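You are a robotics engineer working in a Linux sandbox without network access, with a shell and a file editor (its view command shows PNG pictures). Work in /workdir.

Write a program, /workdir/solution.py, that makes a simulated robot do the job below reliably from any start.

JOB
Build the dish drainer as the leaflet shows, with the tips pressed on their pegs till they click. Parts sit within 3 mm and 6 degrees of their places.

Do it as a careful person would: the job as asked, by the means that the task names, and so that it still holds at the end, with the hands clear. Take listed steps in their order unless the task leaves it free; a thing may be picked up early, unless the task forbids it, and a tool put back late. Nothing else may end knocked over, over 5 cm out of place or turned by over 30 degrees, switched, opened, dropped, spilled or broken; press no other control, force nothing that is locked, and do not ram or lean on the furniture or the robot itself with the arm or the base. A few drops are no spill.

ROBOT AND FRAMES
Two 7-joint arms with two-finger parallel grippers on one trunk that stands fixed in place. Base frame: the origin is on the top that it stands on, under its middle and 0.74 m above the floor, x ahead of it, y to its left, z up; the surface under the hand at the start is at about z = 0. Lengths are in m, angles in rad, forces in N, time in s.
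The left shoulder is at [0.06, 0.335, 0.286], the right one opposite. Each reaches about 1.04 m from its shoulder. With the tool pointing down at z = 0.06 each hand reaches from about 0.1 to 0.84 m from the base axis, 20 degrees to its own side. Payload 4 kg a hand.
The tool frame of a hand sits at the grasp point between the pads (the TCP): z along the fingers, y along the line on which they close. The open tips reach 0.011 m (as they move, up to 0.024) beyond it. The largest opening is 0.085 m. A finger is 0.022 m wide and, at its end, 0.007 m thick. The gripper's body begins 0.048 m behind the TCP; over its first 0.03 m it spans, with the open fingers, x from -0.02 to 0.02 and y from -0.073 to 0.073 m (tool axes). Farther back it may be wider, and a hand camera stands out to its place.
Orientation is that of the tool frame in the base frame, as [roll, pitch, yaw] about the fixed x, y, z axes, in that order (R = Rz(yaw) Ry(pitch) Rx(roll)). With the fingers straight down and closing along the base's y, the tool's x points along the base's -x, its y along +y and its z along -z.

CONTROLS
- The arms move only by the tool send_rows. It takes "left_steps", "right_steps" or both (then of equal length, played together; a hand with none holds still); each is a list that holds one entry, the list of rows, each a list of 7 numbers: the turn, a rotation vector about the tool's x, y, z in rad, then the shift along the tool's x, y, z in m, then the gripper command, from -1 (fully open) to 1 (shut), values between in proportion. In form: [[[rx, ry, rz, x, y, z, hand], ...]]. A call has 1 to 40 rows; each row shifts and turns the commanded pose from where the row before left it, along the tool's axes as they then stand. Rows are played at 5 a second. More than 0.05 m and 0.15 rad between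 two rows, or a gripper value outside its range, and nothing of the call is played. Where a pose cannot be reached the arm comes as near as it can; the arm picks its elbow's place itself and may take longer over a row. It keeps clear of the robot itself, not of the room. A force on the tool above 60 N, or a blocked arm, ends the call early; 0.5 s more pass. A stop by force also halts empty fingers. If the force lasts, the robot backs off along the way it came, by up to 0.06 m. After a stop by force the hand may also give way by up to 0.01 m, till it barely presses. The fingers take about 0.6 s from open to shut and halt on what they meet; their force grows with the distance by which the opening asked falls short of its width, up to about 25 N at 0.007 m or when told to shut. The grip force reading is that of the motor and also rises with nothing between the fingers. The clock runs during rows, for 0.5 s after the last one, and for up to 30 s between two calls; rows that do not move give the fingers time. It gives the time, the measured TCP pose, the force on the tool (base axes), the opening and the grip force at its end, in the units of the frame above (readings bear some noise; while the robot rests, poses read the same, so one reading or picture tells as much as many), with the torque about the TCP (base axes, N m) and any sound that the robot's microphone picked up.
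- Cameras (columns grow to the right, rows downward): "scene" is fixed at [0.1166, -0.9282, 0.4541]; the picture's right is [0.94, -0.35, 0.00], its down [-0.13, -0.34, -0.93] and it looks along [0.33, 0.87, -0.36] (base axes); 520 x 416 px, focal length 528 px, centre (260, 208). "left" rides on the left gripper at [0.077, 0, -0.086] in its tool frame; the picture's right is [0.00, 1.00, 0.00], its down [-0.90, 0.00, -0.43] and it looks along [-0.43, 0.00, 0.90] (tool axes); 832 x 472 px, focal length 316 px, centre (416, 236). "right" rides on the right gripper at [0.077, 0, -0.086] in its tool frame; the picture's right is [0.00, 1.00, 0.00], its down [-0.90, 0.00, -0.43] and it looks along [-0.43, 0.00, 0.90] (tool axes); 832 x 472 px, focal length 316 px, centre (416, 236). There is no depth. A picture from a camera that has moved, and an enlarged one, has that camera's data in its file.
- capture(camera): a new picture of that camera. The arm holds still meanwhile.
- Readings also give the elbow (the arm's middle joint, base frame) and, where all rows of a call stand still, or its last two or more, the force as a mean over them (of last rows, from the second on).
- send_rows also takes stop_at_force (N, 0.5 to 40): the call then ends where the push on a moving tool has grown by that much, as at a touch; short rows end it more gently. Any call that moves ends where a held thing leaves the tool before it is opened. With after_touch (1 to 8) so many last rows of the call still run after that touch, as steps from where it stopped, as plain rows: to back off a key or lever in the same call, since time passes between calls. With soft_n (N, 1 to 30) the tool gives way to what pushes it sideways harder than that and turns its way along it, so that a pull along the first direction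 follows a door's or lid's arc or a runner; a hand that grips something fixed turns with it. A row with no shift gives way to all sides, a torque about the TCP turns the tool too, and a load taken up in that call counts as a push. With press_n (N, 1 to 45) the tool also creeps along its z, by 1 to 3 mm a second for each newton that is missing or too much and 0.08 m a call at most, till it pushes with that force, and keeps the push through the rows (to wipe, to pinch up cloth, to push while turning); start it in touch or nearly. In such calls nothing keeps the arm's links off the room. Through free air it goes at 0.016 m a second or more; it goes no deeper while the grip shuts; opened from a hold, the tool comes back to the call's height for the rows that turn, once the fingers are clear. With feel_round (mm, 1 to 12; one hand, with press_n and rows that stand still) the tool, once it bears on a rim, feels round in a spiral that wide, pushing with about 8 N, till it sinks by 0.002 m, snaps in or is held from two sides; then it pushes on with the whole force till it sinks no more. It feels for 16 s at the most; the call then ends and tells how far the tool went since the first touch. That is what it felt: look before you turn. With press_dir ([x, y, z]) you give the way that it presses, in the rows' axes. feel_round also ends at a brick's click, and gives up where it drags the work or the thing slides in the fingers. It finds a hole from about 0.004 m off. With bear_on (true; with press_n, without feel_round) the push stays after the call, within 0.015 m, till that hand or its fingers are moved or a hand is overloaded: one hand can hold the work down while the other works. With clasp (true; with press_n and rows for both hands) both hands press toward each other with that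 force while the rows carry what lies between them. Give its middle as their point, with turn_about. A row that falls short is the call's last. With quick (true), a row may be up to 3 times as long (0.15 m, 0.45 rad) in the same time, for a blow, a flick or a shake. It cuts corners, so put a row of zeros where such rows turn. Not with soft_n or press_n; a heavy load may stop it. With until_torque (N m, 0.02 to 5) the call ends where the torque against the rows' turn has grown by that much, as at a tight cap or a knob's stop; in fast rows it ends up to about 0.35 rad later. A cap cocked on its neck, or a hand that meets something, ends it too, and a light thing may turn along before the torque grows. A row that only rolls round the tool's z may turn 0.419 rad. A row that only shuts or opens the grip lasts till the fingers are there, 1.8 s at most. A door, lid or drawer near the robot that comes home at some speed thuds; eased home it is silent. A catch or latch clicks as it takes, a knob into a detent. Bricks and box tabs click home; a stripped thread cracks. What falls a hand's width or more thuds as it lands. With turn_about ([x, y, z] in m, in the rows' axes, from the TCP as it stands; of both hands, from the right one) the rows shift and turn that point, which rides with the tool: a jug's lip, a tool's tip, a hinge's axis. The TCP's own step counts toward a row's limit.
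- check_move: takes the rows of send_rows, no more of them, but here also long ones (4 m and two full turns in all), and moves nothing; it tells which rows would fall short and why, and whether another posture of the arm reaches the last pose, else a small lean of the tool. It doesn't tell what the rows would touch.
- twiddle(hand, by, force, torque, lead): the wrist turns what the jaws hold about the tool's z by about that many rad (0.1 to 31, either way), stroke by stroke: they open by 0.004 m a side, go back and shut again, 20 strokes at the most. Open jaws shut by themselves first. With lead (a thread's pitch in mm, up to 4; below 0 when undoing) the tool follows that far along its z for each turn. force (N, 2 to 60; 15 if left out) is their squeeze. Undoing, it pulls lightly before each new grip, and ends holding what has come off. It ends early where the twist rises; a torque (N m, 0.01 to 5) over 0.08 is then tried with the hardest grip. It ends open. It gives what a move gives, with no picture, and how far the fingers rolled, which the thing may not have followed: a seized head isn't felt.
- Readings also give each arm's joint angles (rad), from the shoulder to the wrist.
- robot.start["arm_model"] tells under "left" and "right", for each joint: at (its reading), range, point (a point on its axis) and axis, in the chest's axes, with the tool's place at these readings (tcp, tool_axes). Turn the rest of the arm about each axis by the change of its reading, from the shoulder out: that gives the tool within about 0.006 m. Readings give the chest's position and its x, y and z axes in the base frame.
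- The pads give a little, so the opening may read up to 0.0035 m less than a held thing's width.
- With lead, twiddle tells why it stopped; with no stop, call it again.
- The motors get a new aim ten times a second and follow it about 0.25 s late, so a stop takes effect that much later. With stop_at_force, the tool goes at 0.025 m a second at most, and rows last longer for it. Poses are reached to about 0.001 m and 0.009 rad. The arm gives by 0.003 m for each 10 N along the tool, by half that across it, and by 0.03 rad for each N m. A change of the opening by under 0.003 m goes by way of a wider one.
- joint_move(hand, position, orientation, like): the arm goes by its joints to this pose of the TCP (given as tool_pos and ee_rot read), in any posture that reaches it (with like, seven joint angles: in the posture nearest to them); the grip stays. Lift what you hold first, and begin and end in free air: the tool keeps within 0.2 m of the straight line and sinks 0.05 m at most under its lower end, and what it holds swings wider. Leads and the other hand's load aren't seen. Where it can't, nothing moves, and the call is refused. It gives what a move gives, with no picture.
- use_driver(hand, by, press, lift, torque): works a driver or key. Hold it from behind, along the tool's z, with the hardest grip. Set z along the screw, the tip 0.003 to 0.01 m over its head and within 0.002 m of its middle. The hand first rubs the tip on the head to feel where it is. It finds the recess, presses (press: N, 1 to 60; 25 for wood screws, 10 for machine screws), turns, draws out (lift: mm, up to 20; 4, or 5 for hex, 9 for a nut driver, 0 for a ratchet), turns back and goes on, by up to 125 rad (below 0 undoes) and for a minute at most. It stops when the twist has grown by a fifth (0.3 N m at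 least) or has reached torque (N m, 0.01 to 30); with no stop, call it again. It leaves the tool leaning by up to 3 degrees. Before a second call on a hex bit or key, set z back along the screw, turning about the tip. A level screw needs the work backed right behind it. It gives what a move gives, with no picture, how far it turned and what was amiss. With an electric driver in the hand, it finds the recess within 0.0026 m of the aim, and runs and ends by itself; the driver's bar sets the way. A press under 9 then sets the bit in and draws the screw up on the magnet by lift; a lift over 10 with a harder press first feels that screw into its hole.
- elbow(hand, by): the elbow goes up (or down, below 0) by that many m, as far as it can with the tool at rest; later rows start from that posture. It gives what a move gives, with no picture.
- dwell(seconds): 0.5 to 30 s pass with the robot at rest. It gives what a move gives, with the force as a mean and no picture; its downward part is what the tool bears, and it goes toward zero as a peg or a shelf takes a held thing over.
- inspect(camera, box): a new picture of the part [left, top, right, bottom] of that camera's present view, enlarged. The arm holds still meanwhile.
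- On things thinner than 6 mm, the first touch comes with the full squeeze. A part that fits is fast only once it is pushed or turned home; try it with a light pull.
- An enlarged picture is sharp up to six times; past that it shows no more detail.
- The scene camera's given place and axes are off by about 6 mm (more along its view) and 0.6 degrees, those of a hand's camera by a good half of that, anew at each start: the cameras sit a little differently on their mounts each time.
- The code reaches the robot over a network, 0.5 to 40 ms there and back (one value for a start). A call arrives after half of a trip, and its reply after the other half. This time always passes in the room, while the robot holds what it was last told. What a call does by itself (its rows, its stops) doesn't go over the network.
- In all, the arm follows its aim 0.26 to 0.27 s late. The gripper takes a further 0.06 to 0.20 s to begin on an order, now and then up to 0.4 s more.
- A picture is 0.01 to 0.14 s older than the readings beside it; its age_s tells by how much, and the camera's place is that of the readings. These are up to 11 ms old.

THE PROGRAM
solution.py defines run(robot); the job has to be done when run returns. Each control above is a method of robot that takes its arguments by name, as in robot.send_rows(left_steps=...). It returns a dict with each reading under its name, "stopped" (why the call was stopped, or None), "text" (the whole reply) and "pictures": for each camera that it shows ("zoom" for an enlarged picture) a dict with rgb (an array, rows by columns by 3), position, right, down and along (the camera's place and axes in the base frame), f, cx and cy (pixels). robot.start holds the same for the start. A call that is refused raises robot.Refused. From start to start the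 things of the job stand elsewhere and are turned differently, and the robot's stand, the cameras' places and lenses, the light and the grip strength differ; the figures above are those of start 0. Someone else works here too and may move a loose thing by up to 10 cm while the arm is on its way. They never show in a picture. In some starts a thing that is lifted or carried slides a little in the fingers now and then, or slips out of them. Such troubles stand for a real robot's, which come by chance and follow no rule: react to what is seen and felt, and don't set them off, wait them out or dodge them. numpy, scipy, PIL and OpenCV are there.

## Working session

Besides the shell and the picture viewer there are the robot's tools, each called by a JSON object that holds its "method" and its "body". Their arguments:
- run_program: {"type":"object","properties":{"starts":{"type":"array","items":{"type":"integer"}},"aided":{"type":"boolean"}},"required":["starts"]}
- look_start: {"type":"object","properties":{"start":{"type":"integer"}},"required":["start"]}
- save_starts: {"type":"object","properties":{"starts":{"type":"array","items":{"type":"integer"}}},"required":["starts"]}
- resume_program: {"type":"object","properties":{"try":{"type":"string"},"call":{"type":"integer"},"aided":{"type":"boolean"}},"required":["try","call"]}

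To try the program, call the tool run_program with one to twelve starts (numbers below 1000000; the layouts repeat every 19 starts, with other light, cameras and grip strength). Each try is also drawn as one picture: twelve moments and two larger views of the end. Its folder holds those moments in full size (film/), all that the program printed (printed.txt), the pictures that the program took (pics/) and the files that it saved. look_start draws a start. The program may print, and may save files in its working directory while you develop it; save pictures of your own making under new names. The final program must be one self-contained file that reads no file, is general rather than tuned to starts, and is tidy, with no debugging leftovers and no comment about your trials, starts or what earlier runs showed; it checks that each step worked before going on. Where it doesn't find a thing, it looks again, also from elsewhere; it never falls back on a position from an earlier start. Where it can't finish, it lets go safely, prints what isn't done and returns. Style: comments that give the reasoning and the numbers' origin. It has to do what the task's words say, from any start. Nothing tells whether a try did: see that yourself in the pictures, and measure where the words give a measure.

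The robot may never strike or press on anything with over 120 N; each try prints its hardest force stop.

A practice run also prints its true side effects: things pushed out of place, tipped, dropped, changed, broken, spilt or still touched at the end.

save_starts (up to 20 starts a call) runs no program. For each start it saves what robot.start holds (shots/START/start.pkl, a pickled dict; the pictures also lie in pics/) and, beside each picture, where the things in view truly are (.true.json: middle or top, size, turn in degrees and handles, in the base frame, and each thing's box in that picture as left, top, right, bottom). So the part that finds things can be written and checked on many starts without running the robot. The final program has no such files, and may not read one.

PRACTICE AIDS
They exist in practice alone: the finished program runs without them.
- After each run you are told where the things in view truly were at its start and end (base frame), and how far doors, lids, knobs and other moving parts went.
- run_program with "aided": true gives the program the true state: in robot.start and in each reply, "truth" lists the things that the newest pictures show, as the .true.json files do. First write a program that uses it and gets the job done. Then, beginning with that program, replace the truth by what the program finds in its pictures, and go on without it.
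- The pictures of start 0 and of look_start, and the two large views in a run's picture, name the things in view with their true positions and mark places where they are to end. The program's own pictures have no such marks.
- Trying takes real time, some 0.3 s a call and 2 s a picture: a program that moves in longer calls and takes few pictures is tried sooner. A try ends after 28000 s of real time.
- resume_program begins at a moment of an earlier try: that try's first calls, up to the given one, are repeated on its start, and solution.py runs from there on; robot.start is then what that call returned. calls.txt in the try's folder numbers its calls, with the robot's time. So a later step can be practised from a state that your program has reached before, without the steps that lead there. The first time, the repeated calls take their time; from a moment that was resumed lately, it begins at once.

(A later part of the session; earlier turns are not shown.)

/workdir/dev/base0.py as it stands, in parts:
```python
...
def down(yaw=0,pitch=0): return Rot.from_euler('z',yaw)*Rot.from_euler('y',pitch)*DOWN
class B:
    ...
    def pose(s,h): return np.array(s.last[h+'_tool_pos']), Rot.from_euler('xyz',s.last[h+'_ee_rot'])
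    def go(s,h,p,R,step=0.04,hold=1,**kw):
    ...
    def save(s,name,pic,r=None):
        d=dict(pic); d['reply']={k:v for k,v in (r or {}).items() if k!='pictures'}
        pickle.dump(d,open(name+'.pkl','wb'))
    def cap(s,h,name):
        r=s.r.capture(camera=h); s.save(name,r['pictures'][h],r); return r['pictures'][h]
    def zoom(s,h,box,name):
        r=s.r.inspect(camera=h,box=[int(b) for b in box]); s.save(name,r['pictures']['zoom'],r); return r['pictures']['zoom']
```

View /workdir/tmp/leaf.png

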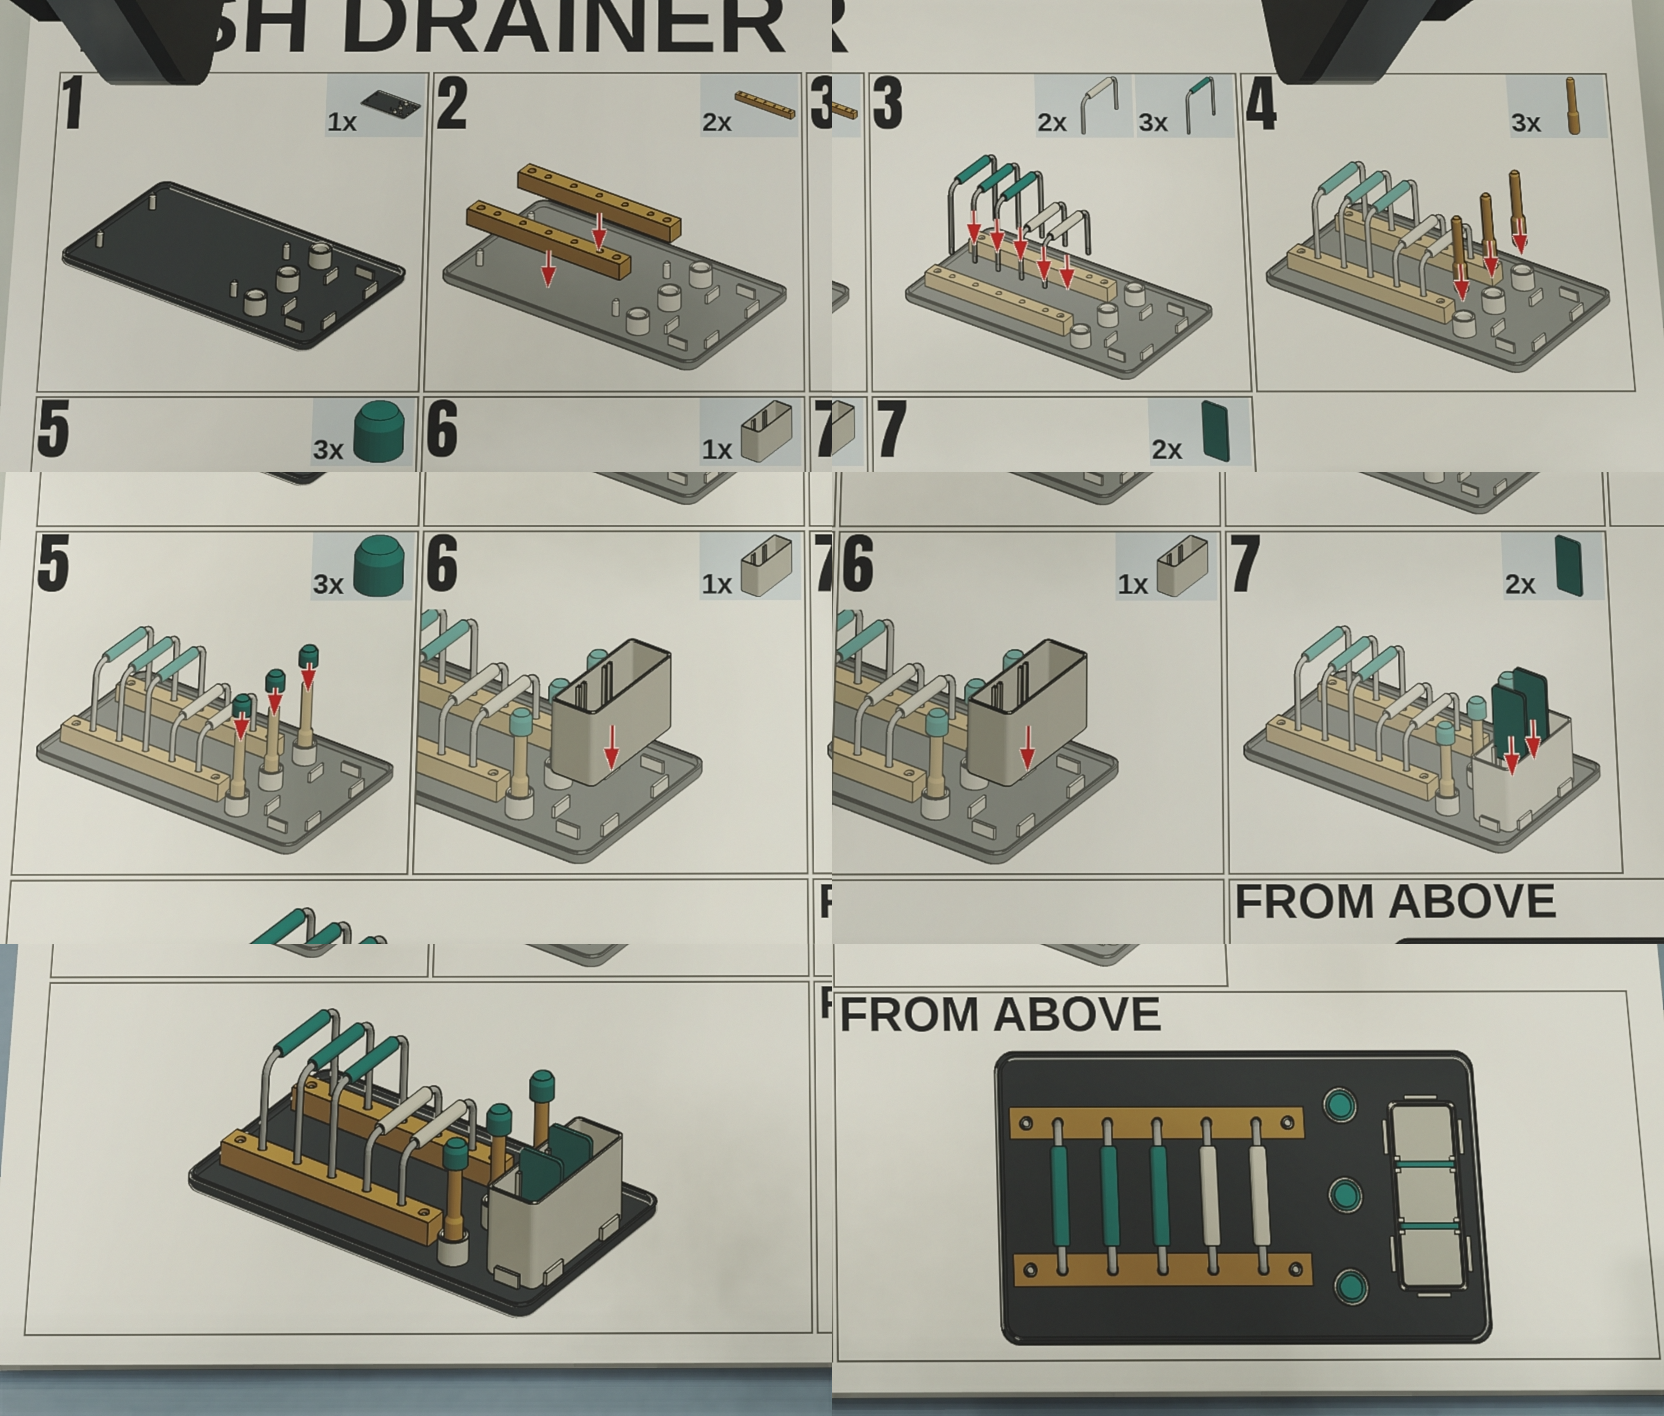

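View /workdir/tmp/parts.png

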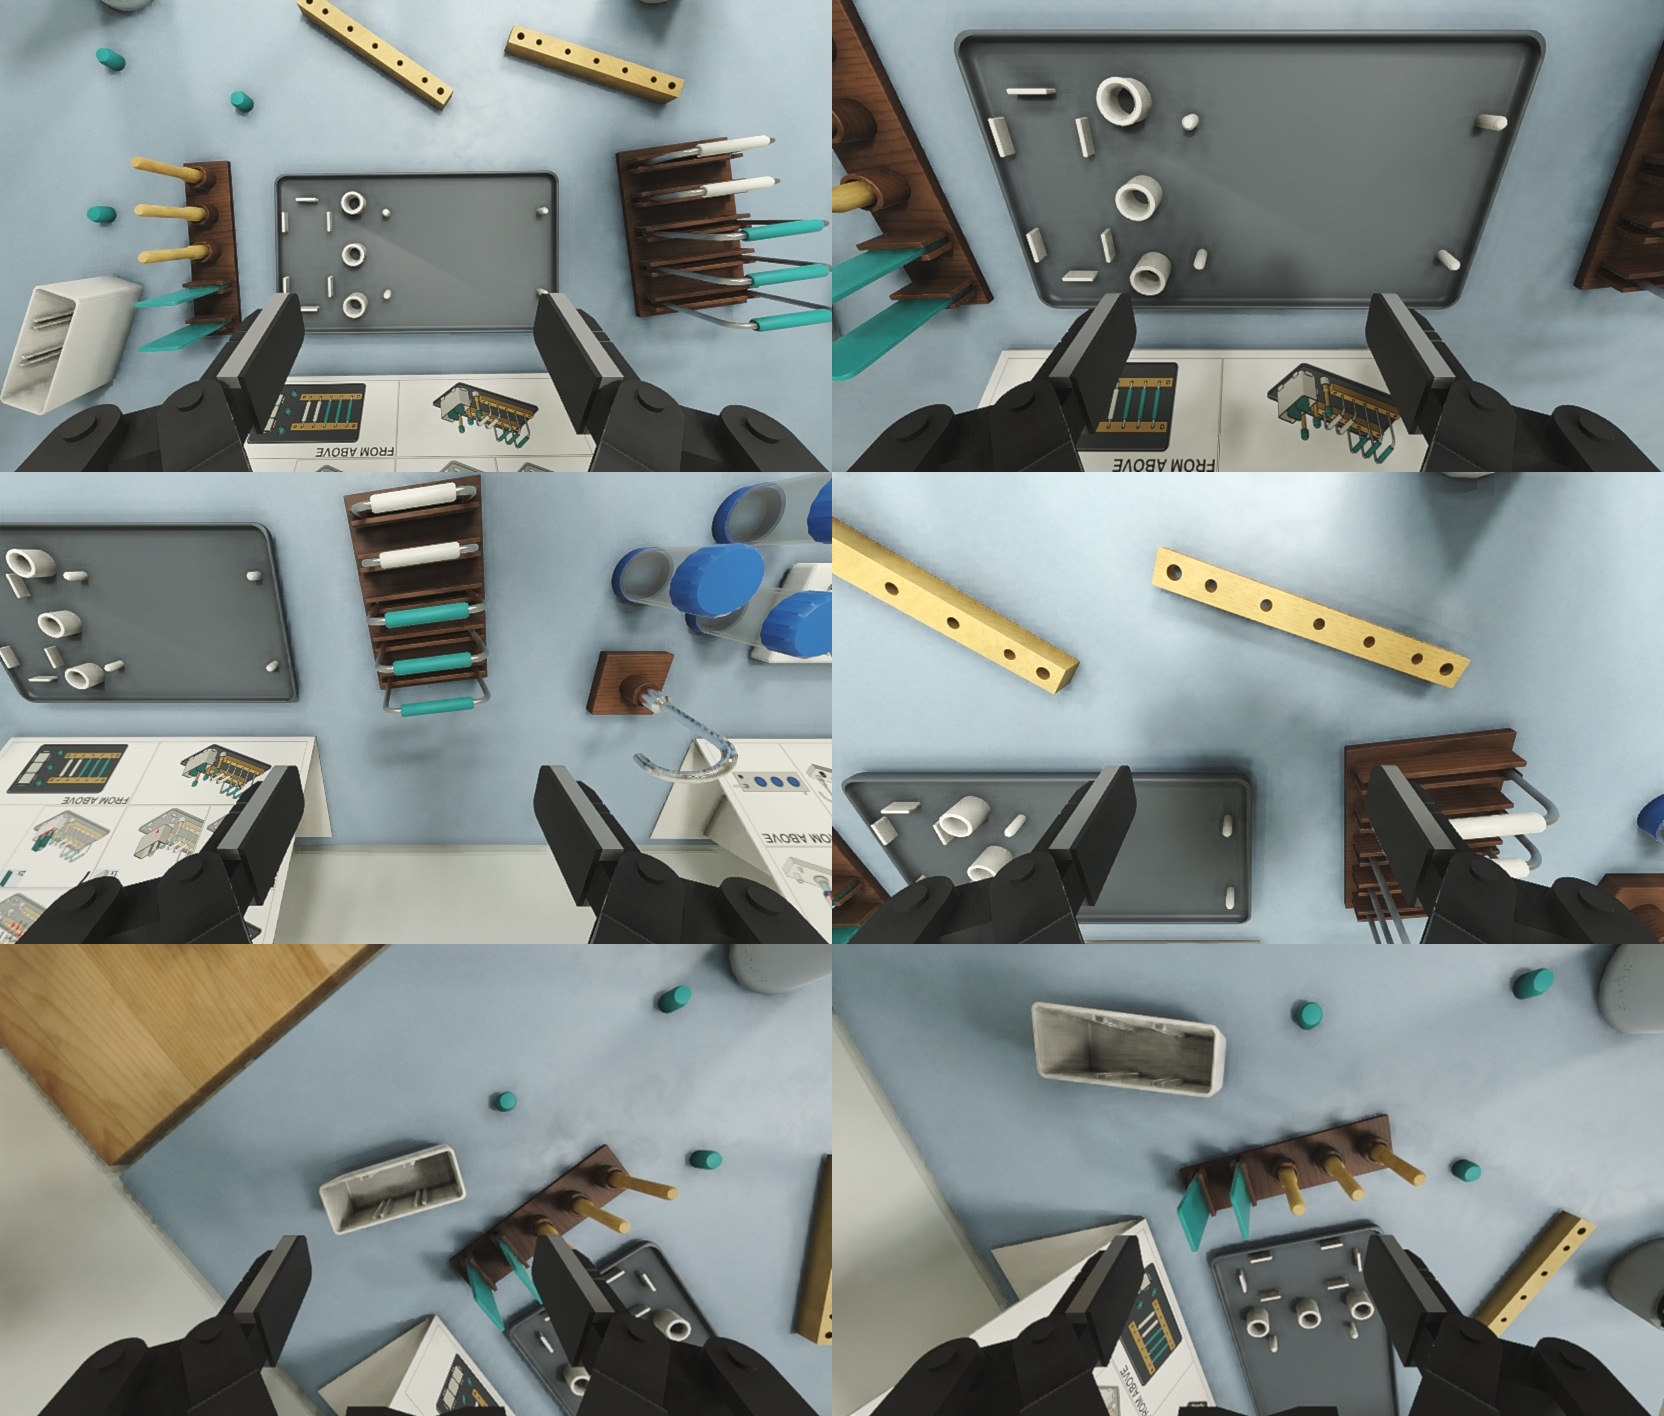

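```bash
cd /workdir; cat >> dev/base0.py <<'E'
    def lookat(s,h,tgt,yaw,tilt,dist):
        # tilt: camera axis from straight down, toward the tool's -x side
        R=down(yaw,0.445-tilt)
        cam=np.array(tgt)-dist*R.apply([-0.43,0,0.903])
        s.go(h,cam-R.apply([0.077,0,-0.086]),R,hold=3)
    def zoomat(s,h,pts,name,margin=5):
        p,R=s.pose(h); cam=p+R.apply([0.077,0,-0.086])
        A=R.apply([[0,1,0],[-0.903,0,-0.43],[-0.43,0,0.903]])
        q=(np.array(pts)-cam)@A.T; f=s.r.start['pictures'][h]['f']
        uv=q[:,:2]/q[:,2:]*f+[416,236]
        lo=np.maximum(uv.min(0)-margin,0); hi=np.minimum(uv.max(0)+margin,[832,472])
        return s.zoom(h,[lo[0],lo[1],hi[0],hi[1]],name)
def cube(c,hs):
    return np.array(c)+np.array([[i,j,k] for i in(-1,1) for j in(-1,1) for k in(-1,1)])*hs
E
cat dev/base0.py - > solution.py <<'E'
def run(robot):
    b=B(robot)
    # motion tests
    b.go('left',[0.42,0.10,0.25],down(1.57))
    for i in range(4):
        r=robot.dwell(seconds=0.5); print('dwell',r['left_tool_pos'],r['left_ee_rot'],r['left_force'])
    for i in range(3):
        r=robot.send_rows(left_steps=[[[0]*6+[-1]]]); print('zero',r['left_tool_pos'],r['left_ee_rot'])
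    for d in [0.0002]*5+[-0.0002]*5+[0.001]*3+[-0.001]*3:
        r=robot.send_rows(left_steps=[[[0,0,0,d,0,0,-1]]]); print('step',d,r['left_tool_pos'],r['left_ee_rot'])
    for d in [0.002]*3+[-0.002]*3:
        r=robot.send_rows(left_steps=[[[d,0,0,0,0,0,-1]]]); print('rot',d,r['left_tool_pos'],r['left_ee_rot'])
    b.last=r
    print(robot.check_move(left_steps=[[[0,0,0,0,0,0.05,-1],[0,0,4,0,0,0.0,-1],[0,0,0,1.0,0,0.0,-1]]]))
    print(robot.check_move(left_steps=[[[0,0,0,0,0,0.05,-1]]]))
    b.go('right',[0.35,-0.45,0.35],down(-1.57))
    T=[0.44,0.04,0.0]
    i=0
    for yaw,tilt,dist in [(0.3,0.45,0.33),(0.3,0.0,0.33),(1.57,0.45,0.35),(1.57,0.0,0.33),(2.4,0.3,0.33),(3.14,0.3,0.35),(3.14,0.0,0.28),(4.0,0.2,0.35),(4.7,0.4,0.35)]:
        b.lookat('left',T,yaw,tilt,dist)
        b.cap('left',f'L{i}'); b.zoomat('left',cube([0.44,-0.065,0.01],[0.085,0.075,0.01]),f'Lz{i}'); b.zoomat('left',cube([0.44,0.195,0.01],[0.06,0.02,0.01]),f'Lp{i}');i+=1
    b.go('left',[0.40,0.10,0.35],down(3.14))
    b.go('left',[0.40,0.45,0.35],down(1.57))
    i=0
    for yaw,tilt,dist in [(-1.57,0.45,0.35),(-0.3,0.45,0.33),(-0.3,0.0,0.33),(-1.57,0.0,0.33),(-3.14,0.3,0.35),(-4.7,0.4,0.35)]:
        b.lookat('right',T,yaw,tilt,dist)
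        b.cap('right',f'R{i}'); b.zoomat('right',cube([0.44,-0.065,0.01],[0.085,0.075,0.01]),f'Rz{i}');b.zoomat('right',cube([0.44,0.195,0.01],[0.06,0.02,0.01]),f'Rp{i}'); i+=1
E
```

```text
(no output)
```

{"method": "run_program", "body": {"starts": [0]}}

```text
start 0: the program ran to its end; ended at 84 s after 95 calls; force stops 0; side effects: none; picture: runs/005_start0/film.png
truly, at the start (base frame, m): drainer rail middle [0.187, 0.247, 0.011], turned 71.0 degrees; drainer rail middle [0.166, -0.017, 0.011], turned -125.0 degrees; tall plate hoop middle [0.43, 0.369, 0.064], turned -83.0 degrees; tall plate hoop middle [0.389, 0.364, 0.064], turned -83.0 degrees; tall plate hoop middle [0.472, 0.374, 0.064], turned -83.0 degrees; low plate hoop middle [0.346, 0.358, 0.046], turned -83.0 degrees; low plate hoop middle [0.304, 0.353, 0.046], turned -83.0 degrees; glass peg middle [0.32, -0.233, 0.058], turned 93.0 degrees; glass peg middle [0.364, -0.231, 0.058], turned 93.0 degrees; glass peg middle [0.409, -0.229, 0.058], turned 93.0 degrees; cutlery cup middle [0.508, -0.365, 0.04], turned -109.0 degrees; cup divider middle [0.455, -0.227, 0.054], turned -87.0 degrees; cup divider middle [0.499, -0.224, 0.054], turned -87.0 degrees; peg tip middle [0.17, -0.348, 0.01], turned 57.0 degrees; peg tip middle [0.224, -0.186, 0.01], turned 172.0 degrees; peg tip middle [0.362, -0.365, 0.01], turned 87.0 degrees
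truly, at the end (base frame, m): drainer rail middle [0.187, 0.247, 0.011], turned 71.0 degrees; drainer rail middle [0.166, -0.017, 0.011], turned -125.0 degrees; tall plate hoop middle [0.43, 0.369, 0.064], turned -83.0 degrees; tall plate hoop middle [0.389, 0.364, 0.064], turned -83.0 degrees; tall plate hoop middle [0.472, 0.374, 0.064], turned -83.0 degrees; low plate hoop middle [0.346, 0.358, 0.046], turned -83.0 degrees; low plate hoop middle [0.304, 0.353, 0.046], turned -83.0 degrees; glass peg middle [0.32, -0.233, 0.058], turned 93.0 degrees; glass peg middle [0.364, -0.231, 0.058], turned 93.0 degrees; glass peg middle [0.409, -0.229, 0.058], turned 93.0 degrees; cutlery cup middle [0.508, -0.365, 0.04], turned -109.0 degrees; cup divider middle [0.455, -0.227, 0.054], turned -87.0 degrees; cup divider middle [0.499, -0.224, 0.054], turned -87.0 degrees; peg tip middle [0.17, -0.348, 0.01], turned 57.0 degrees; peg tip middle [0.224, -0.186, 0.01], turned 172.0 degrees; peg tip middle [0.362, -0.365, 0.01], turned 87.0 degrees
0497 0.2193] err mm [ 0.6  0.1 -2. ] rot [ 0.0029 -0.0044 -0.0001] None [0.0, 0.7, 0.3] [0.166, 0.829, -0.564, 1.1, 0.058, 1.578, 2.206]
go left [ 0.4399 -0.0346  0.2297] err mm [-0.3 -0.9  2.6] rot [-0.003   0.0036 -0.0014] None [0.6, 0.1, 0.2] [0.661, 0.586, -0.178, 1.304, 0.101, 1.264, 0.731]
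go left [0.44   0.0727 0.2193] err mm [-0.3 -0.4  0. ] rot [ 0.003  -0.0014 -0.0007] None [1.2, -0.6, 0.3] [-0.003, 0.386, -0.429, 1.831, -0.346, 0.815, 1.408]
go left [0.4648 0.0173 0.2191] err mm [1.  1.4 0.2] rot [-0.0013  0.0039  0.0011] None [0.6, -0.4, -0.6] [0.62, 0.457, -0.031, 1.569, -0.002, 0.974, 0.094]
go left [0.4795 0.0399 0.2383] err mm [-0.7 -0.5  0.4] rot [ 0.0006 -0.007  -0.0003] None [-0.8, -0.4, -0.1] [0.784, 0.447, 0.185, 1.524, 0.01, 1.054, -0.625]
go left [0.4074 0.0401 0.1693] err mm [-0.7  1.3  1.4] rot [ 0.0014 -0.      0.0023] None [0.1, 0.4, 1.1] [1.347, 0.379, 0.541, 2.054, 0.311, 0.485, -1.124]
go left [0.4501 0.0517 0.241 ] err mm [ 0.2 -1.4 -2.3] rot [-0.0004  0.0011 -0.0063] None [-0.3, -0.1, 0.3] [1.175, 0.508, 0.623, 1.522, -0.049, 1.169, -1.45]
go left [0.4408 0.1031 0.2331] err mm [ 1.3  0.4 -0. ] rot [-0.     -0.0016  0.0015] None [0.4, -0.4, 0.0] [1.056, 0.464, 0.74, 1.614, -0.281, 1.203, -1.824]
go left [0.4  0.1  0.35] err mm [0.3 0.1 1.5] rot [0.0004 0.002  0.0026] None [0.7, 0.4, 0.1] [0.934, 0.243, 0.457, 1.454, -0.108, 1.471, -0.48]
go left [0.4  0.45 0.35] err mm [-0.5  1.4  0.5] rot [ 0.      0.0036 -0.0024] None [0.7, -0.8, -0.7] [0.208, 0.124, 0.641, 1.607, -0.073, 1.438, 2.014]
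go right [0.4399 0.1146 0.2297] err mm [-1.5 -0.3 -3.5] rot [-0.      0.0076  0.0024] None [-0.6, 0.7, 0.2] [0.557, 0.827, -0.724, 1.038, 0.511, 1.447, 0.403]
go right [0.377  0.0595 0.2117] err mm [-0.6 -0.2  1.4] rot [-0.0074 -0.005   0.0014] None [-0.1, -0.1, -0.7] [0.34, 0.768, -1.054, 1.424, 0.682, 1.342, 1.414]
go right [0.4712 0.0303 0.2193] err mm [-0.1 -0.9 -1. ] rot [ 0.002   0.0015 -0.0013] None [0.3, -0.1, 0.0] [0.187, 1.073, -1.121, 0.892, 0.485, 1.703, 1.85]
go right [0.44   0.0073 0.2193] err mm [ 0.4 -0.8  0.8] rot [0.002  0.0032 0.004 ] None [-0.1, -0.1, -0.4] [-0.14, 0.616, -0.979, 1.712, 0.218, 0.77, 0.77]
go right [0.4795 0.0401 0.2383] err mm [ 0.1  0.9 -0.5] rot [ 0.0016 -0.003  -0.0014] None [-1.1, -0.3, -0.4] [0.648, 0.585, -0.229, 1.306, 0.255, 1.171, -0.922]
go right [ 0.4408 -0.0231  0.2331] err mm [ 0.1 -0.   0.4] rot [ 0.     -0.0016 -0.0005] None [0.1, 0.0, 0.2] [0.759, 0.503, 0.096, 1.431, -0.01, 1.234, -2.229]
```

```bash
cd /workdir; cat runs/005_start0/printed.txt | cut -c1-1500
```

```text
go left [0.42 0.1  0.25] err mm [-0.9  0.1 -0.8] rot [ 0.      0.0036 -0.0014] None [0.7, 0.4, -0.9] [0.4, 0.349, -0.229, 1.635, 0.082, 1.169, 0.925]
dwell [0.4191, 0.1002, 0.2494] [3.14, 0.0, -1.573] [0.2, -0.5, -0.5]
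dwell [0.4191, 0.1002, 0.2494] [3.14, 0.0, -1.573] [0.2, 0.1, -0.4]
dwell [0.4191, 0.1003, 0.2494] [3.14, 0.0, -1.573] [0.2, 0.0, 0.1]
dwell [0.4191, 0.1003, 0.2494] [3.14, 0.0, -1.573] [0.4, 0.8, -0.2]
zero [0.4191, 0.1003, 0.2494] [3.14, 0.0, -1.573]
zero [0.4191, 0.1002, 0.2494] [3.14, 0.0, -1.573]
zero [0.4191, 0.1003, 0.2494] [3.14, 0.0, -1.573]
step 0.0002 [0.4191, 0.1003, 0.2494] [3.14, 0.0, -1.573]
step 0.0002 [0.4197, 0.099, 0.2494] [3.14, 0.0, -1.573]
step 0.0002 [0.4198, 0.0991, 0.2494] [3.14, 0.0, -1.573]
step 0.0002 [0.4198, 0.0991, 0.2495] [3.14, 0.0, -1.573]
step 0.0002 [0.4198, 0.0991, 0.2494] [3.14, 0.0, -1.573]
step -0.0002 [0.4198, 0.0991, 0.2495] [3.14, 0.0, -1.573]
step -0.0002 [0.4201, 0.0999, 0.2494] [3.14, 0.0, -1.573]
step -0.0002 [0.42, 0.0998, 0.2495] [3.14, 0.0, -1.573]
step -0.0002 [0.42, 0.0998, 0.2494] [3.14, 0.0, -1.573]
step -0.0002 [0.4192, 0.1003, 0.2494] [3.14, 0.0, -1.573]
step 0.001 [0.42, 0.0999, 0.2503] [3.14, 0.0, -1.573]
step 0.001 [0.4197, 0.0989, 0.25] [3.14, 0.0, -1.573]
step 0.001 [0.4204, 0.0975, 0.2501] [3.14, 0.0, -1.573]
step -0.001 [0.4208, 0.0986, 0.2498] [3.14, 0.0, -1.573]
step -0.001 [0.421, 0.0995, 0.2497] [3.14, 0.0, -1.573]
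step -0.001 [0.4203, 0.1009, 0.2499] [3.14, 0.0, -1.573]
rot 0.002 [0.4203, 0.1008, 0.2498] [3.14, 0.0, -1.573]
rot 0.002 [0.4205, 0.1007, 0.2499] [-3.135, -0.003, -1.573]
rot 0.002 [0.4194, 0.1011, 0.2497] [-3.135, -0.003, -1.573]
rot -0.002 [0.4194, 0.1011, 0.2497] [-3.135, -0.003, -1.573]
rot -0.002 [0.4194, 0.1011, 0.2497] [-3.137, -0.003, -1.572]
rot -0.002 [0.4194, 0.1011, 0.2496] [3.14, 0.0, -1.573]
{'stopped': None, 'text': 'left hand would fall short: row 2, 3 (row 2: joint 6, 7 at its end (1 is at the shoulder); short by 0.002 m and 0.75 rad; no clear posture reaches the last pose from here)', 'left hand would fall short': 'row 2, 3 (row 2: joint 6, 7 at its end (1 is at the shoulder); short by 0.002 m and 0.75 rad; no clear posture reaches the last pose from here)', 'pictures': {}}
{'stopped': None, 'text': 'every row is in reach', 'every row is in reach': '', 'pictures': {}}
go right [ 0.35 -0.45  0.35] err mm [-0.7  0.4  0.7] rot [ 0.002  -0.0036  0.0044] None [0.6, 0.3, -0.7] [-0.932, 0.021, -0.541, 1.7, 0.009, 1.421, 1.965]
go left [0.377  0.0205 0.2117] err mm [-0.4 -0.4  0.2] rot [ 0.0006  0.0002 -0.0004] None [-0.1, 0.1, 0.0] [0.407, 0.466, -0.539, 1.649, 0.269, 1.098, 1.819]
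go left [0.4712 0.0497 0.2193] err mm [ 0.6  0.1 -2. ] rot [ 0.0029 -0.0044 -0.0001] None [0.0, 0.7, 0.3] [0.166, 0.829, -0.564, 1.1, 0.058, 1.578, 2.206]
go left [ 0.4399 -0.0346  0.2297] err mm [-0.3 -0.9  2.6] rot [-0.003   0.0036 -0.0014] None [0.6, 0.1, 0.2] [0.661, 0.586, -0.178, 1.304, 0.101, 1.264, 0.731]
go left [0.44   0.0727 0.2193] err mm [-0.3 -0.4  0. ] rot [ 0.003  -0.0014 -0.0007] None [1.2, -0.6, 0.3] [-0.003, 0.386, -0.429, 1.831, -0.346, 0.815, 1.408]
go left [0.4648 0.0173 0.2191] err mm [1.  1.4 0.2] rot [-0.0013  0.0039  0.0011] None [0.6, -0.4, -0.6] [0.62, 0.457, -0.031, 1.569, -0.002, 0.974, 0.094]
go left [0.4795 0.0399 0.2383] err mm [-0.7 -0.5  0.4] rot [ 0.0006 -0.007  -0.0003] None [-0.8, -0.4, -0.1] [0.784, 0.447, 0.185, 1.524, 0.01, 1.054, -0.625]
go left [0.4074 0.0401 0.1693] err mm [-0.7  1.3  1.4] rot [ 0.0014 -0.      0.0023] None [0.1, 0.4, 1.1] [1.347, 0.379, 0.541, 2.054, 0.311, 0.485, -1.124]
go left [0.4501 0.0517 0.241 ] err mm [ 0.2 -1.4 -2.3] rot [-0.0004  0.0011 -0.0063] None [-0.3, -0.1, 0.3] [1.175, 0.508, 0.623, 1.522, -0.049, 1.169, -1.45]
go left [0.4408 0.1031 0.2331] err mm [ 1.3  0.4 -0. ] rot [-0.     -0.0016  0.0015] None [0.4, -0.4, 0.0] [1.056, 0.464, 0.74, 1.614, -0.281, 1.203, -1.824]
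go left [0.4  0.1  0.35] err mm [0.3 0.1 1.5] rot [0.0004 0.002  0.0026] None [0.7, 0.4, 0.1] [0.934, 0.243, 0.457, 1.454, -0.108, 1.471, -0.48]
go left [0.4  0.45 0.35] err mm [-0.5  1.4  0.5] rot [ 0.      0.0036 -0.0024] None [0.7, -0.8, -0.7] [0.208, 0.124, 0.641, 1.607, -0.073, 1.438, 2.014]
go right [0.4399 0.1146 0.2297] err mm [-1.5 -0.3 -3.5] rot [-0.      0.0076  0.0024] None [-0.6, 0.7, 0.2] [0.557, 0.827, -0.724, 1.038, 0.511, 1.447, 0.403]
go right [0.377  0.0595 0.2117] err mm [-0.6 -0.2  1.4] rot [-0.0074 -0.005   0.0014] None [-0.1, -0.1, -0.7] [0.34, 0.768, -1.054, 1.424, 0.682, 1.342, 1.414]
go right [0.4712 0.0303 0.2193] err mm [-0.1 -0.9 -1. ] rot [ 0.002   0.0015 -0.0013] None [0.3, -0.1, 0.0] [0.187, 1.073, -1.121, 0.892, 0.485, 1.703, 1.85]
go right [0.44   0.0073 0.2193] err mm [ 0.4 -0.8  0.8] rot [0.002  0.0032 0.004 ] None [-0.1, -0.1, -0.4] [-0.14, 0.616, -0.979, 1.712, 0.218, 0.77, 0.77]
go right [0.4795 0.0401 0.2383] err mm [ 0.1  0.9 -0.5] rot [ 0.0016 -0.003  -0.0014] None [-1.1, -0.3, -0.4] [0.648, 0.585, -0.229, 1.306, 0.255, 1.171, -0.922]
go right [ 0.4408 -0.0231  0.2331] err mm [ 0.1 -0.   0.4] rot [ 0.     -0.0016 -0.0005] None [0.1, 0.0, 0.2] [0.759, 0.503, 0.096, 1.431, -0.01, 1.234, -2.229]
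```

```bash
cd /workdir; cat > dev/ut.py <<'E'
import pickle,numpy as np,glob,cv2
from PIL import Image
def ld(run,n):
    return pickle.load(open(glob.glob(f'/workdir/runs/{run}*/{n}.pkl')[0],'rb'))
def sheet(ims,name,cols=2,scale=1):
    ims=[np.ascontiguousarray(i) for i in ims]
    h=max(i.shape[0] for i in ims); w=max(i.shape[1] for i in ims)
    ims=[np.pad(i,((0,h-i.shape[0]),(0,w-i.shape[1]),(0,0))) for i in ims]
    while len(ims)%cols: ims.append(np.zeros_like(ims[0]))
    im=np.vstack([np.hstack(ims[i:i+cols]) for i in range(0,len(ims),cols)])
    if scale!=1: im=cv2.resize(im,None,fx=scale,fy=scale,interpolation=cv2.INTER_AREA)
    Image.fromarray(im).save(f'/workdir/tmp/{name}.png')
def back(p,uv,z):
    d=p['along']+p['right']*(uv[0]-p['cx'])/p['f']+p['down']*(uv[1]-p['cy'])/p['f']
    return p['position']+d*(z-p['position'][2])/d[2]
E
cd dev; python3 -c "
from ut import *
sheet([ld('005',n)['rgb'] for n in ['L6','Lz6','Lp6','Lz2']],'a')
print({k:v for k,v in ld('005','Lz6').items() if k not in('rgb','reply')})
print(ld('005','Lz6')['reply'])
"
```

```text
{'position': array([0.439 , 0.0411, 0.2817]), 'right': array([ 9.0e-04, -1.0e+00, -2.5e-03]), 'down': array([-1.0e+00, -9.0e-04,  1.3e-03]), 'along': array([-0.0013,  0.0025, -1.    ]), 'f': 691.7, 'cx': 137.4, 'cy': 238.2, 'age_s': 0.089}
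{'stopped': None, 'text': '2.19 times; it has an f, cx and cy of its own', '2.19 times; it has an f, cx and cy of its own': ''}
```

View /workdir/tmp/a.png

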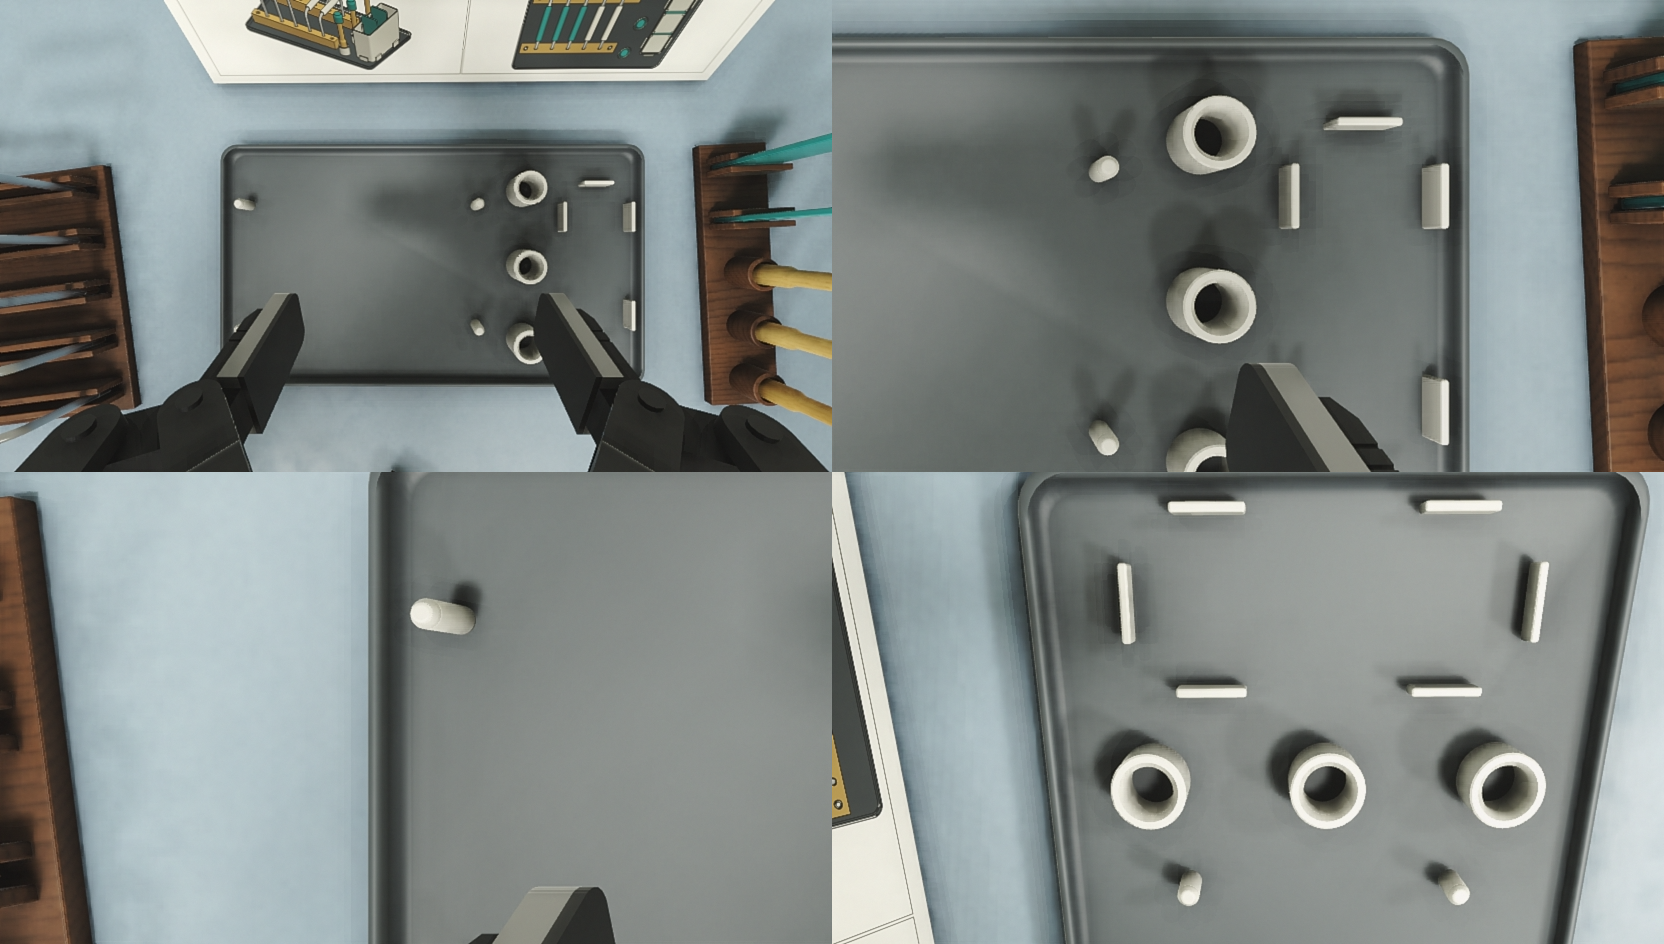

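```bash
cd /workdir/dev; cat > eng.py <<'E'
# measuring engine (development): convex solids, silhouettes, edge search, bundle fit
import numpy as np, cv2
from scipy.spatial.transform import Rotation as Rot
from scipy.ndimage import map_coordinates, gaussian_filter1d
from scipy.optimize import least_squares
from scipy.spatial import ConvexHull
CH={'white':(0.5,0.4,0.1),'wood':(0.8,0.2,-1.0),'teal':(-1.0,0.7,0.3),'hole':(-0.5,-0.5,0.0),'dark':(-0.3,-0.3,-0.4),'cup':(1.0,0,-0.7),'brown':(0.2,-0.4,-0.6),'any':None}
def lathe(c,prof,n=40,axis=2):
    a=np.arange(n)*2*np.pi/n
    v=np.vstack([np.c_[r*np.cos(a),r*np.sin(a),np.full(n,z)] for r,z in prof])
    if axis==0: v=v[:,[2,0,1]]
    return v+c
def slab(c,hx,hy,z0,z1,r=0.0,n=5):
    pts=[]
    for k,(sx,sy) in enumerate([(1,1),(-1,1),(-1,-1),(1,-1)]):
        for a in np.linspace(0,np.pi/2,n)+k*np.pi/2:
            pts.append([sx*(hx-r)+r*np.cos(a),sy*(hy-r)+r*np.sin(a)])
    p=np.array(pts)
    return np.vstack([np.c_[p,np.full(len(p),z)] for z in(z0,z1)])+c
def camof(p,d=None):
    A=np.array([p['right'],p['down'],p['along']]).T
    U,_,V=np.linalg.svd(A); A=U@V; o=np.array(p['position'],float)
    f=p['f']; cx,cy=p['cx'],p['cy']
    if d is not None:
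        o=o+A@d[:3]; A=A@Rot.from_rotvec(d[3:6]).as_matrix()
        if len(d)>6: f=f*(1+d[6])
        if len(d)>7: cx=cx+d[7]; cy=cy+d[8]
    return o,A,f,np.array([cx,cy])
def proj(cam,P):
    o,A,f,c=cam; q=(P-o)@A
    return q[:,:2]/q[:,2:]*f+c-0.5
def outline(cam,solids,step=3.0,block=None):
    hulls=[]; out=[]
    for v,m in solids:
        uv=proj(cam,v); idx=cv2.convexHull(uv.astype(np.float32),returnPoints=False).ravel(); hulls.append((uv,idx))
    for k,(v,m) in enumerate(solids):
        if m is None: continue
        uv,idx=hulls[k]; j=np.roll(idx,-1); e=uv[j]-uv[idx]; L=np.hypot(*e.T); cum=np.r_[0,np.cumsum(L)]
        if cum[-1]>20000: continue
        s=np.arange(step/2,cum[-1],step); seg=np.searchsorted(cum,s,'right')-1; t=(s-cum[seg])/L[seg]
        n=np.c_[e[seg,1],-e[seg,0]]/L[seg,None]; p=uv[idx[seg]]+e[seg]*t[:,None]
        if len(p)==0: continue
        if ((p-uv[idx].mean(0))*n).sum()<0: n=-n
        ok=(p[:,0]>4)&(p[:,0]<827)&(p[:,1]>4)&(p[:,1]<467)
        for k2,(v2,m2) in enumerate(solids):
            if k2==k or m2=='hole' or m in('hole','dark') and m2 is not None or m2=='dark': continue
            u2,i2=hulls[k2]; a=u2[i2]
            if (a.min(0)>p.max(0)+3).any() or (a.max(0)<p.min(0)-3).any(): continue
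            e2=np.roll(a,-1,0)-a; n2=np.c_[e2[:,1],-e2[:,0]]/np.hypot(*e2.T)[:,None]
            if ((a-a.mean(0))*n2).sum()<0: n2=-n2
            dist=((p+1.0*n)@n2.T-(a*n2).sum(1)).max(1)
            ok&=dist>(0.5 if m2==m else 2)
        out.append((k,idx[seg][ok],j[seg][ok],t[ok],p[ok],n[ok]))
    return out
def search(rgb,m,p,n,reach):
    s=np.arange(-reach-2,reach+2.01,0.5)
    xy=p[:,None,:]+n[:,None,:]*s[None,:,None]; tg=np.c_[-n[:,1],n[:,0]]
    prof=sum(cv2.remap(rgb,(xy[...,0]+k*tg[:,None,0]).astype(np.float32),(xy[...,1]+k*tg[:,None,1]).astype(np.float32),cv2.INTER_LINEAR,borderMode=cv2.BORDER_REPLICATE) for k in(-1,0,1))/3
    g=gaussian_filter1d(prof,1.2,axis=1,order=1)*2
    g=np.linalg.norm(g,axis=2) if CH[m] is None else -g@np.array(CH[m])
    w=g*np.exp(-0.5*(s/(reach*0.9))**2); w[:,:3]=0; w[:,-3:]=0
    i=w.argmax(1).clip(1,len(s)-2); r=np.arange(len(p))
    for _ in range(2): i=(i+(g[r,i+1]>g[r,i])-1*(g[r,i-1]>g[r,i])).clip(1,len(s)-2)
    a,b,c=g[r,i-1],g[r,i],g[r,i+1]
    return s[i]+0.25*((a-c)/np.minimum(a-2*b+c,-1e-6)).clip(-2,2),b
def fit(views,model,camf,x0,free,reaches,prior=None,minstr=4,verbose=True,step=3.0):
    """model(x,view)->solids(world); camf(x,view)->cam; x dict"""
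    x=dict(x0)
    for reach in reaches:
        obs=[]
        for v in views:
            if 'f32' not in v: v['f32']=v['rgb'].astype(np.float32)
            cam=camf(x,v); sol=model(x,v); o=[]
            off=np.r_[0,np.cumsum([len(s[0]) for s in sol])]
            rc=max(2.5,reach*v['f']/316.)
            for k,i,j,t,p,n in outline(cam,sol,step):
                if len(p)==0: continue
                d,st=search(v['f32'],sol[k][1],p,n,rc); ok=st>minstr
                o.append((i[ok]+off[k],j[ok]+off[k],t[ok],(p+n*d[:,None])[ok],n[ok],np.full(ok.sum(),k)))
            obs.append([np.concatenate(z) for z in zip(*o)] if o else None)
        def res(y,split=False):
            xx=dict(x); xx.update(zip(free,y)); R=[]
            for v,o in zip(views,obs):
                if o is None: R.append(np.zeros(0)); continue
                i,j,t,p,n,_=o; uv=proj(camf(xx,v),np.vstack([s[0] for s in model(xx,v)]))
                R.append(((uv[i]*(1-t[:,None])+uv[j]*t[:,None]-p)*n).sum(1))
            if split: return R
            if prior: R.append(np.array([(xx[k]-x0[k])/s for k,s in prior.items()]))
            return np.concatenate(R)
        y=np.array([x[k] for k in free]); r=res(y)
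        J=np.array([(res(y+np.eye(len(y))[k]*1e-5)-r)/1e-5 for k in range(len(y))]).T
        dy=np.zeros(len(y))
        for it in range(12):
            e=r+J@dy; sc=max(0.3,1.48*np.median(abs(e))); w=1/(1+(e/sc/1.5)**2)
            if prior: w[-len(prior):]=1
            dy=-np.linalg.solve(J.T@(J*w[:,None])+1e-6*np.eye(len(y)),J.T@(w*r))
        y=y+dy; x.update(zip(free,y))
        if verbose: print('reach',reach,'n',len(r),'med',np.median(abs(res(y))).round(3))
    R=res(y,True)
    for v,o,r in zip(views,obs,R): v['obs']=o; v['res']=r
    return x
def draw(v,cam,sol,up=1):
    im=cv2.resize(v['rgb'],None,fx=up,fy=up,interpolation=cv2.INTER_CUBIC)
    for k,i,j,t,p,n in outline(cam,sol,3.0/up):
        for q in p: im[int((q[1]+.5)*up),int((q[0]+.5)*up)]=(255,0,0)
    return im
def frame(x,y,z,yaw,rx=0,ry=0):
    R=Rot.from_euler('xyz',[rx,ry,yaw]).as_matrix(); t=np.array([x,y,z])
    return lambda v: v@R.T+t
E
cat > geo_tray.py <<'E'
from eng import *; from ut import *
import functools
views=[]
for h,N in(('L',9),('R',6)):
    for i in range(N):
        for z in('','z','p'):
            v=ld('005',f'{h}{z}{i}'); v['hand']=h; v['name']=f'{h}{z}{i}'; views.append(v)
x=dict(tx=0.415,ty=0.027,tz=0,yaw=-np.pi/2,fl=0.004,pa=-0.159,pb=0.037,py=0.05,pr=0.0038,ph=0.02,pt=0.024,sx=0.076,sy=0.064,sr=0.0135,sh=0.026,cx=0.134,ca=0.028,cy=0.042,cb=0.068,tl=0.012,tw=0.0015,th=0.016,hx=0.18,hy=0.1,rim=0.01,rr=0.015,prt=0.002)
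for h in 'LR':
    for k in range(9): x[f'{h}{k}']=0
def fingers(v):
    o,A,f,c=camof(v); 
    return [(np.array([[(u-416)/316.5,(w-236)/316.5,1] for u,w in P])*0.1@A.T+o,None) for P in ([(270,288),(308,288),(308,340),(250,480),(0,480),(60,400),(190,370)],[(562,288),(524,288),(524,340),(582,480),(832,480),(772,400),(642,370)])]
SH='fl pa pb py pr ph pt sx sy sr sh cx ca cy cb tl tw th hx hy rim rr prt'.split()
@functools.lru_cache(64)
def shape(vals):
    x=dict(zip(SH,vals)); S=[]; fl=x['fl']
    for a in('pa','pb'):
        for s in(-1,1): S.append((lathe([x[a],s*x['py'],0],[(x['pr'],fl),(x['pr'],x['ph']),(x['prt'],x['pt'])],24),'white'))
    for s in(-1,0,1): S.append((lathe([x['sx'],s*x['sy'],0],[(x['sr'],fl),(x['sr'],x['sh'])],48),'white'))
    for s in(-1,1):
        for a in(-1,1): S.append((slab([x['cx']+a*x['ca'],s*x['cy'],0],x['tw'],x['tl'],fl,x['th'],0.0005,2),'white'))
        S.append((slab([x['cx'],s*x['cb'],0],x['tl'],x['tw'],fl,x['th'],0.0005,2),'white'))
    return S
def model(x,v):
    T=frame(x['tx'],x['ty'],x['tz'],x['yaw'])
    if 'fing' not in v: v['fing']=fingers(v)
    return [(T(a),m) for a,m in shape(tuple(x[k] for k in SH))]+v['fing']
def camf(x,v): return camof(v,np.array([x[v['hand']+str(k)] for k in range(9)]))
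if __name__=='__main__':
    cal=[h+str(k) for h in 'LR' for k in range(6)]
    pose=['tx','ty','yaw']
    x=fit([v for v in views if len(v['name'])==2],model,camf,x,pose+cal,[10,8,6,4],prior={k:0.001 for k in cal})
    sh='fl pa pb py pr ph sy sr sh cx ca cy cb tl tw th pt'.split()
    x=fit(views,model,camf,x,pose+cal+sh,[4,3,2,1.5,1,1])
    print({k:round(v*1000,2) for k,v in x.items()})
    print([(v['name'],np.median(abs(v['res'])).round(2)) for v in views if len(v['res'])])
    x2=fit(views,model,camf,x,pose+cal+sh+[h+str(k) for h in 'LR' for k in (6,7,8)],[1,1])
    print({k:round(v*1000,2) for k,v in x2.items()})
    pickle.dump(x,open('tray0.pkl','wb'))
    sheet([draw(v,camf(x,v),model(x,v)) for v in views if v['name'] in('Lz2','Lp6','Rz1','R5')],'a')
E
time python3 geo_tray.py
```

```text
reach 10 n 3710 med 1.431
reach 8 n 3884 med 1.315
reach 6 n 3878 med 1.23
reach 4 n 3864 med 1.118
reach 4 n 13841 med 0.45
reach 3 n 13618 med 0.365
reach 2 n 13689 med 0.347
reach 1.5 n 13651 med 0.341
reach 1 n 13606 med 0.343
reach 1 n 13608 med 0.342
{'tx': np.float64(414.48), 'ty': np.float64(30.57), 'tz': 0, 'yaw': np.float64(-1570.7), 'fl': np.float64(8.88), 'pa': np.float64(-152.48), 'pb': np.float64(37.17), 'py': np.float64(49.98), 'pr': np.float64(4.01), 'ph': np.float64(25.94), 'pt': np.float64(28.79), 'sx': 76.0, 'sy': np.float64(61.85), 'sr': np.float64(13.04), 'sh': np.float64(29.56), 'cx': np.float64(134.9), 'ca': np.float64(27.46), 'cy': np.float64(39.9), 'cb': np.float64(67.34), 'tl': np.float64(11.83), 'tw': np.float64(1.41), 'th': np.float64(19.71), 'hx': 180.0, 'hy': 100.0, 'rim': 10.0, 'rr': 15.0, 'prt': 2.0, 'L0': np.float64(-0.69), 'L1': np.float64(-0.03), 'L2': np.float64(6.29), 'L3': np.float64(1.49), 'L4': np.float64(-3.47), 'L5': np.float64(0.7),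 'L6': 0, 'L7': 0, 'L8': 0, 'R0': np.float64(-1.48), 'R1': np.float64(-1.0), 'R2': np.float64(1.68), 'R3': np.float64(-1.59), 'R4': np.float64(-3.99), 'R5': np.float64(0.29), 'R6': 0, 'R7': 0, 'R8': 0}
[('L0', np.float64(0.19)), ('Lz0', np.float64(0.37)), ('Lp0', np.float64(1.74)), ('L1', np.float64(0.24)), ('Lz1', np.float64(0.43)), ('L2', np.float64(0.26)), ('Lz2', np.float64(0.36)), ('Lp2', np.float64(0.39)), ('L3', np.float64(0.19)), ('Lz3', np.float64(0.43)), ('Lp3', np.float64(0.42)), ('L4', np.float64(0.43)), ('Lz4', np.float64(0.43)), ('Lp4', np.float64(0.36)), ('L5', np.float64(0.21)), ('Lz5', np.float64(0.29)), ('Lp5', np.float64(0.59)), ('L6', np.float64(0.13)), ('Lz6', np.float64(0.41)), ('Lp6', np.float64(0.86)), ('L7', np.float64(0.14)), ('Lz7', np.float64(0.3)), ('Lp7', np.float64(0.93)), ('L8', np.float64(0.21)), ('Lz8', np.float64(0.26)), ('Lp8', np.float64(0.82)), ('R0', np.float64(0.34)), ('Rz0', np.float64(0.41)), ('Rp0', np.float64(1.96)), ('R1', np.float64(0.25)), ('Rz1', np.float64(0.2)), ('Rp1', np.float64(1.04)), ('R2', np.float64(0.28)), ('Rz2', np.float64(0.21)), ('Rp2', np.float64(2.28)), ('R3', np.float64(0.28)), ('Rz3', np.float64(0.26)), ('Rp3', np.float64(3.91)), ('R4', np.float64(0.52)), ('Rz4', np.float64(0.64)), ('Rp4', np.float64(3.21)), ('R5', np.float64(0.37)), ('Rz5', np.float64(0.59)), ('Rp5', np.float64(4.92))]
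reach 1 n 13612 med 0.334
reach 1 n 13572 med 0.337
{'tx': np.float64(414.38), 'ty': np.float64(30.23), 'tz': 0, 'yaw': np.float64(-1570.06), 'fl': np.float64(9.02), 'pa': np.float64(-153.38), 'pb': np.float64(37.02), 'py': np.float64(50.17), 'pr': np.float64(4.03), 'ph': np.float64(26.05), 'pt': np.float64(29.0), 'sx': 76.0, 'sy': np.float64(62.09), 'sr': np.float64(13.09), 'sh': np.float64(29.72), 'cx': np.float64(135.11), 'ca': np.float64(27.57), 'cy': np.float64(40.05), 'cb': np.float64(67.6), 'tl': np.float64(11.88), 'tw': np.float64(1.42), 'th': np.float64(19.89), 'hx': 180.0, 'hy': 100.0, 'rim': 10.0, 'rr': 15.0, 'prt': 2.0, 'L0': np.float64(-0.68), 'L1': np.float64(0.31), 'L2': np.float64(6.61), 'L3': np.float64(2.33), 'L4': np.float64(-3.25), 'L5': np.float64(0.19), 'L6': np.float64(-5.35), 'L7': np.float64(213.23), 'L8': np.float64(162.31), 'R0': np.float64(-1.45), 'R1': np.float64(-1.14), 'R2': np.float64(-0.56), 'R3': np.float64(-2.23), 'R4': np.float64(-4.14), 'R5': np.float64(-0.24), 'R6': np.float64(2.95), 'R7': np.float64(-35.99), 'R8': np.float64(109.27)}
real	0m15.222s
user	0m15.861s
sys	0m0.977s
```

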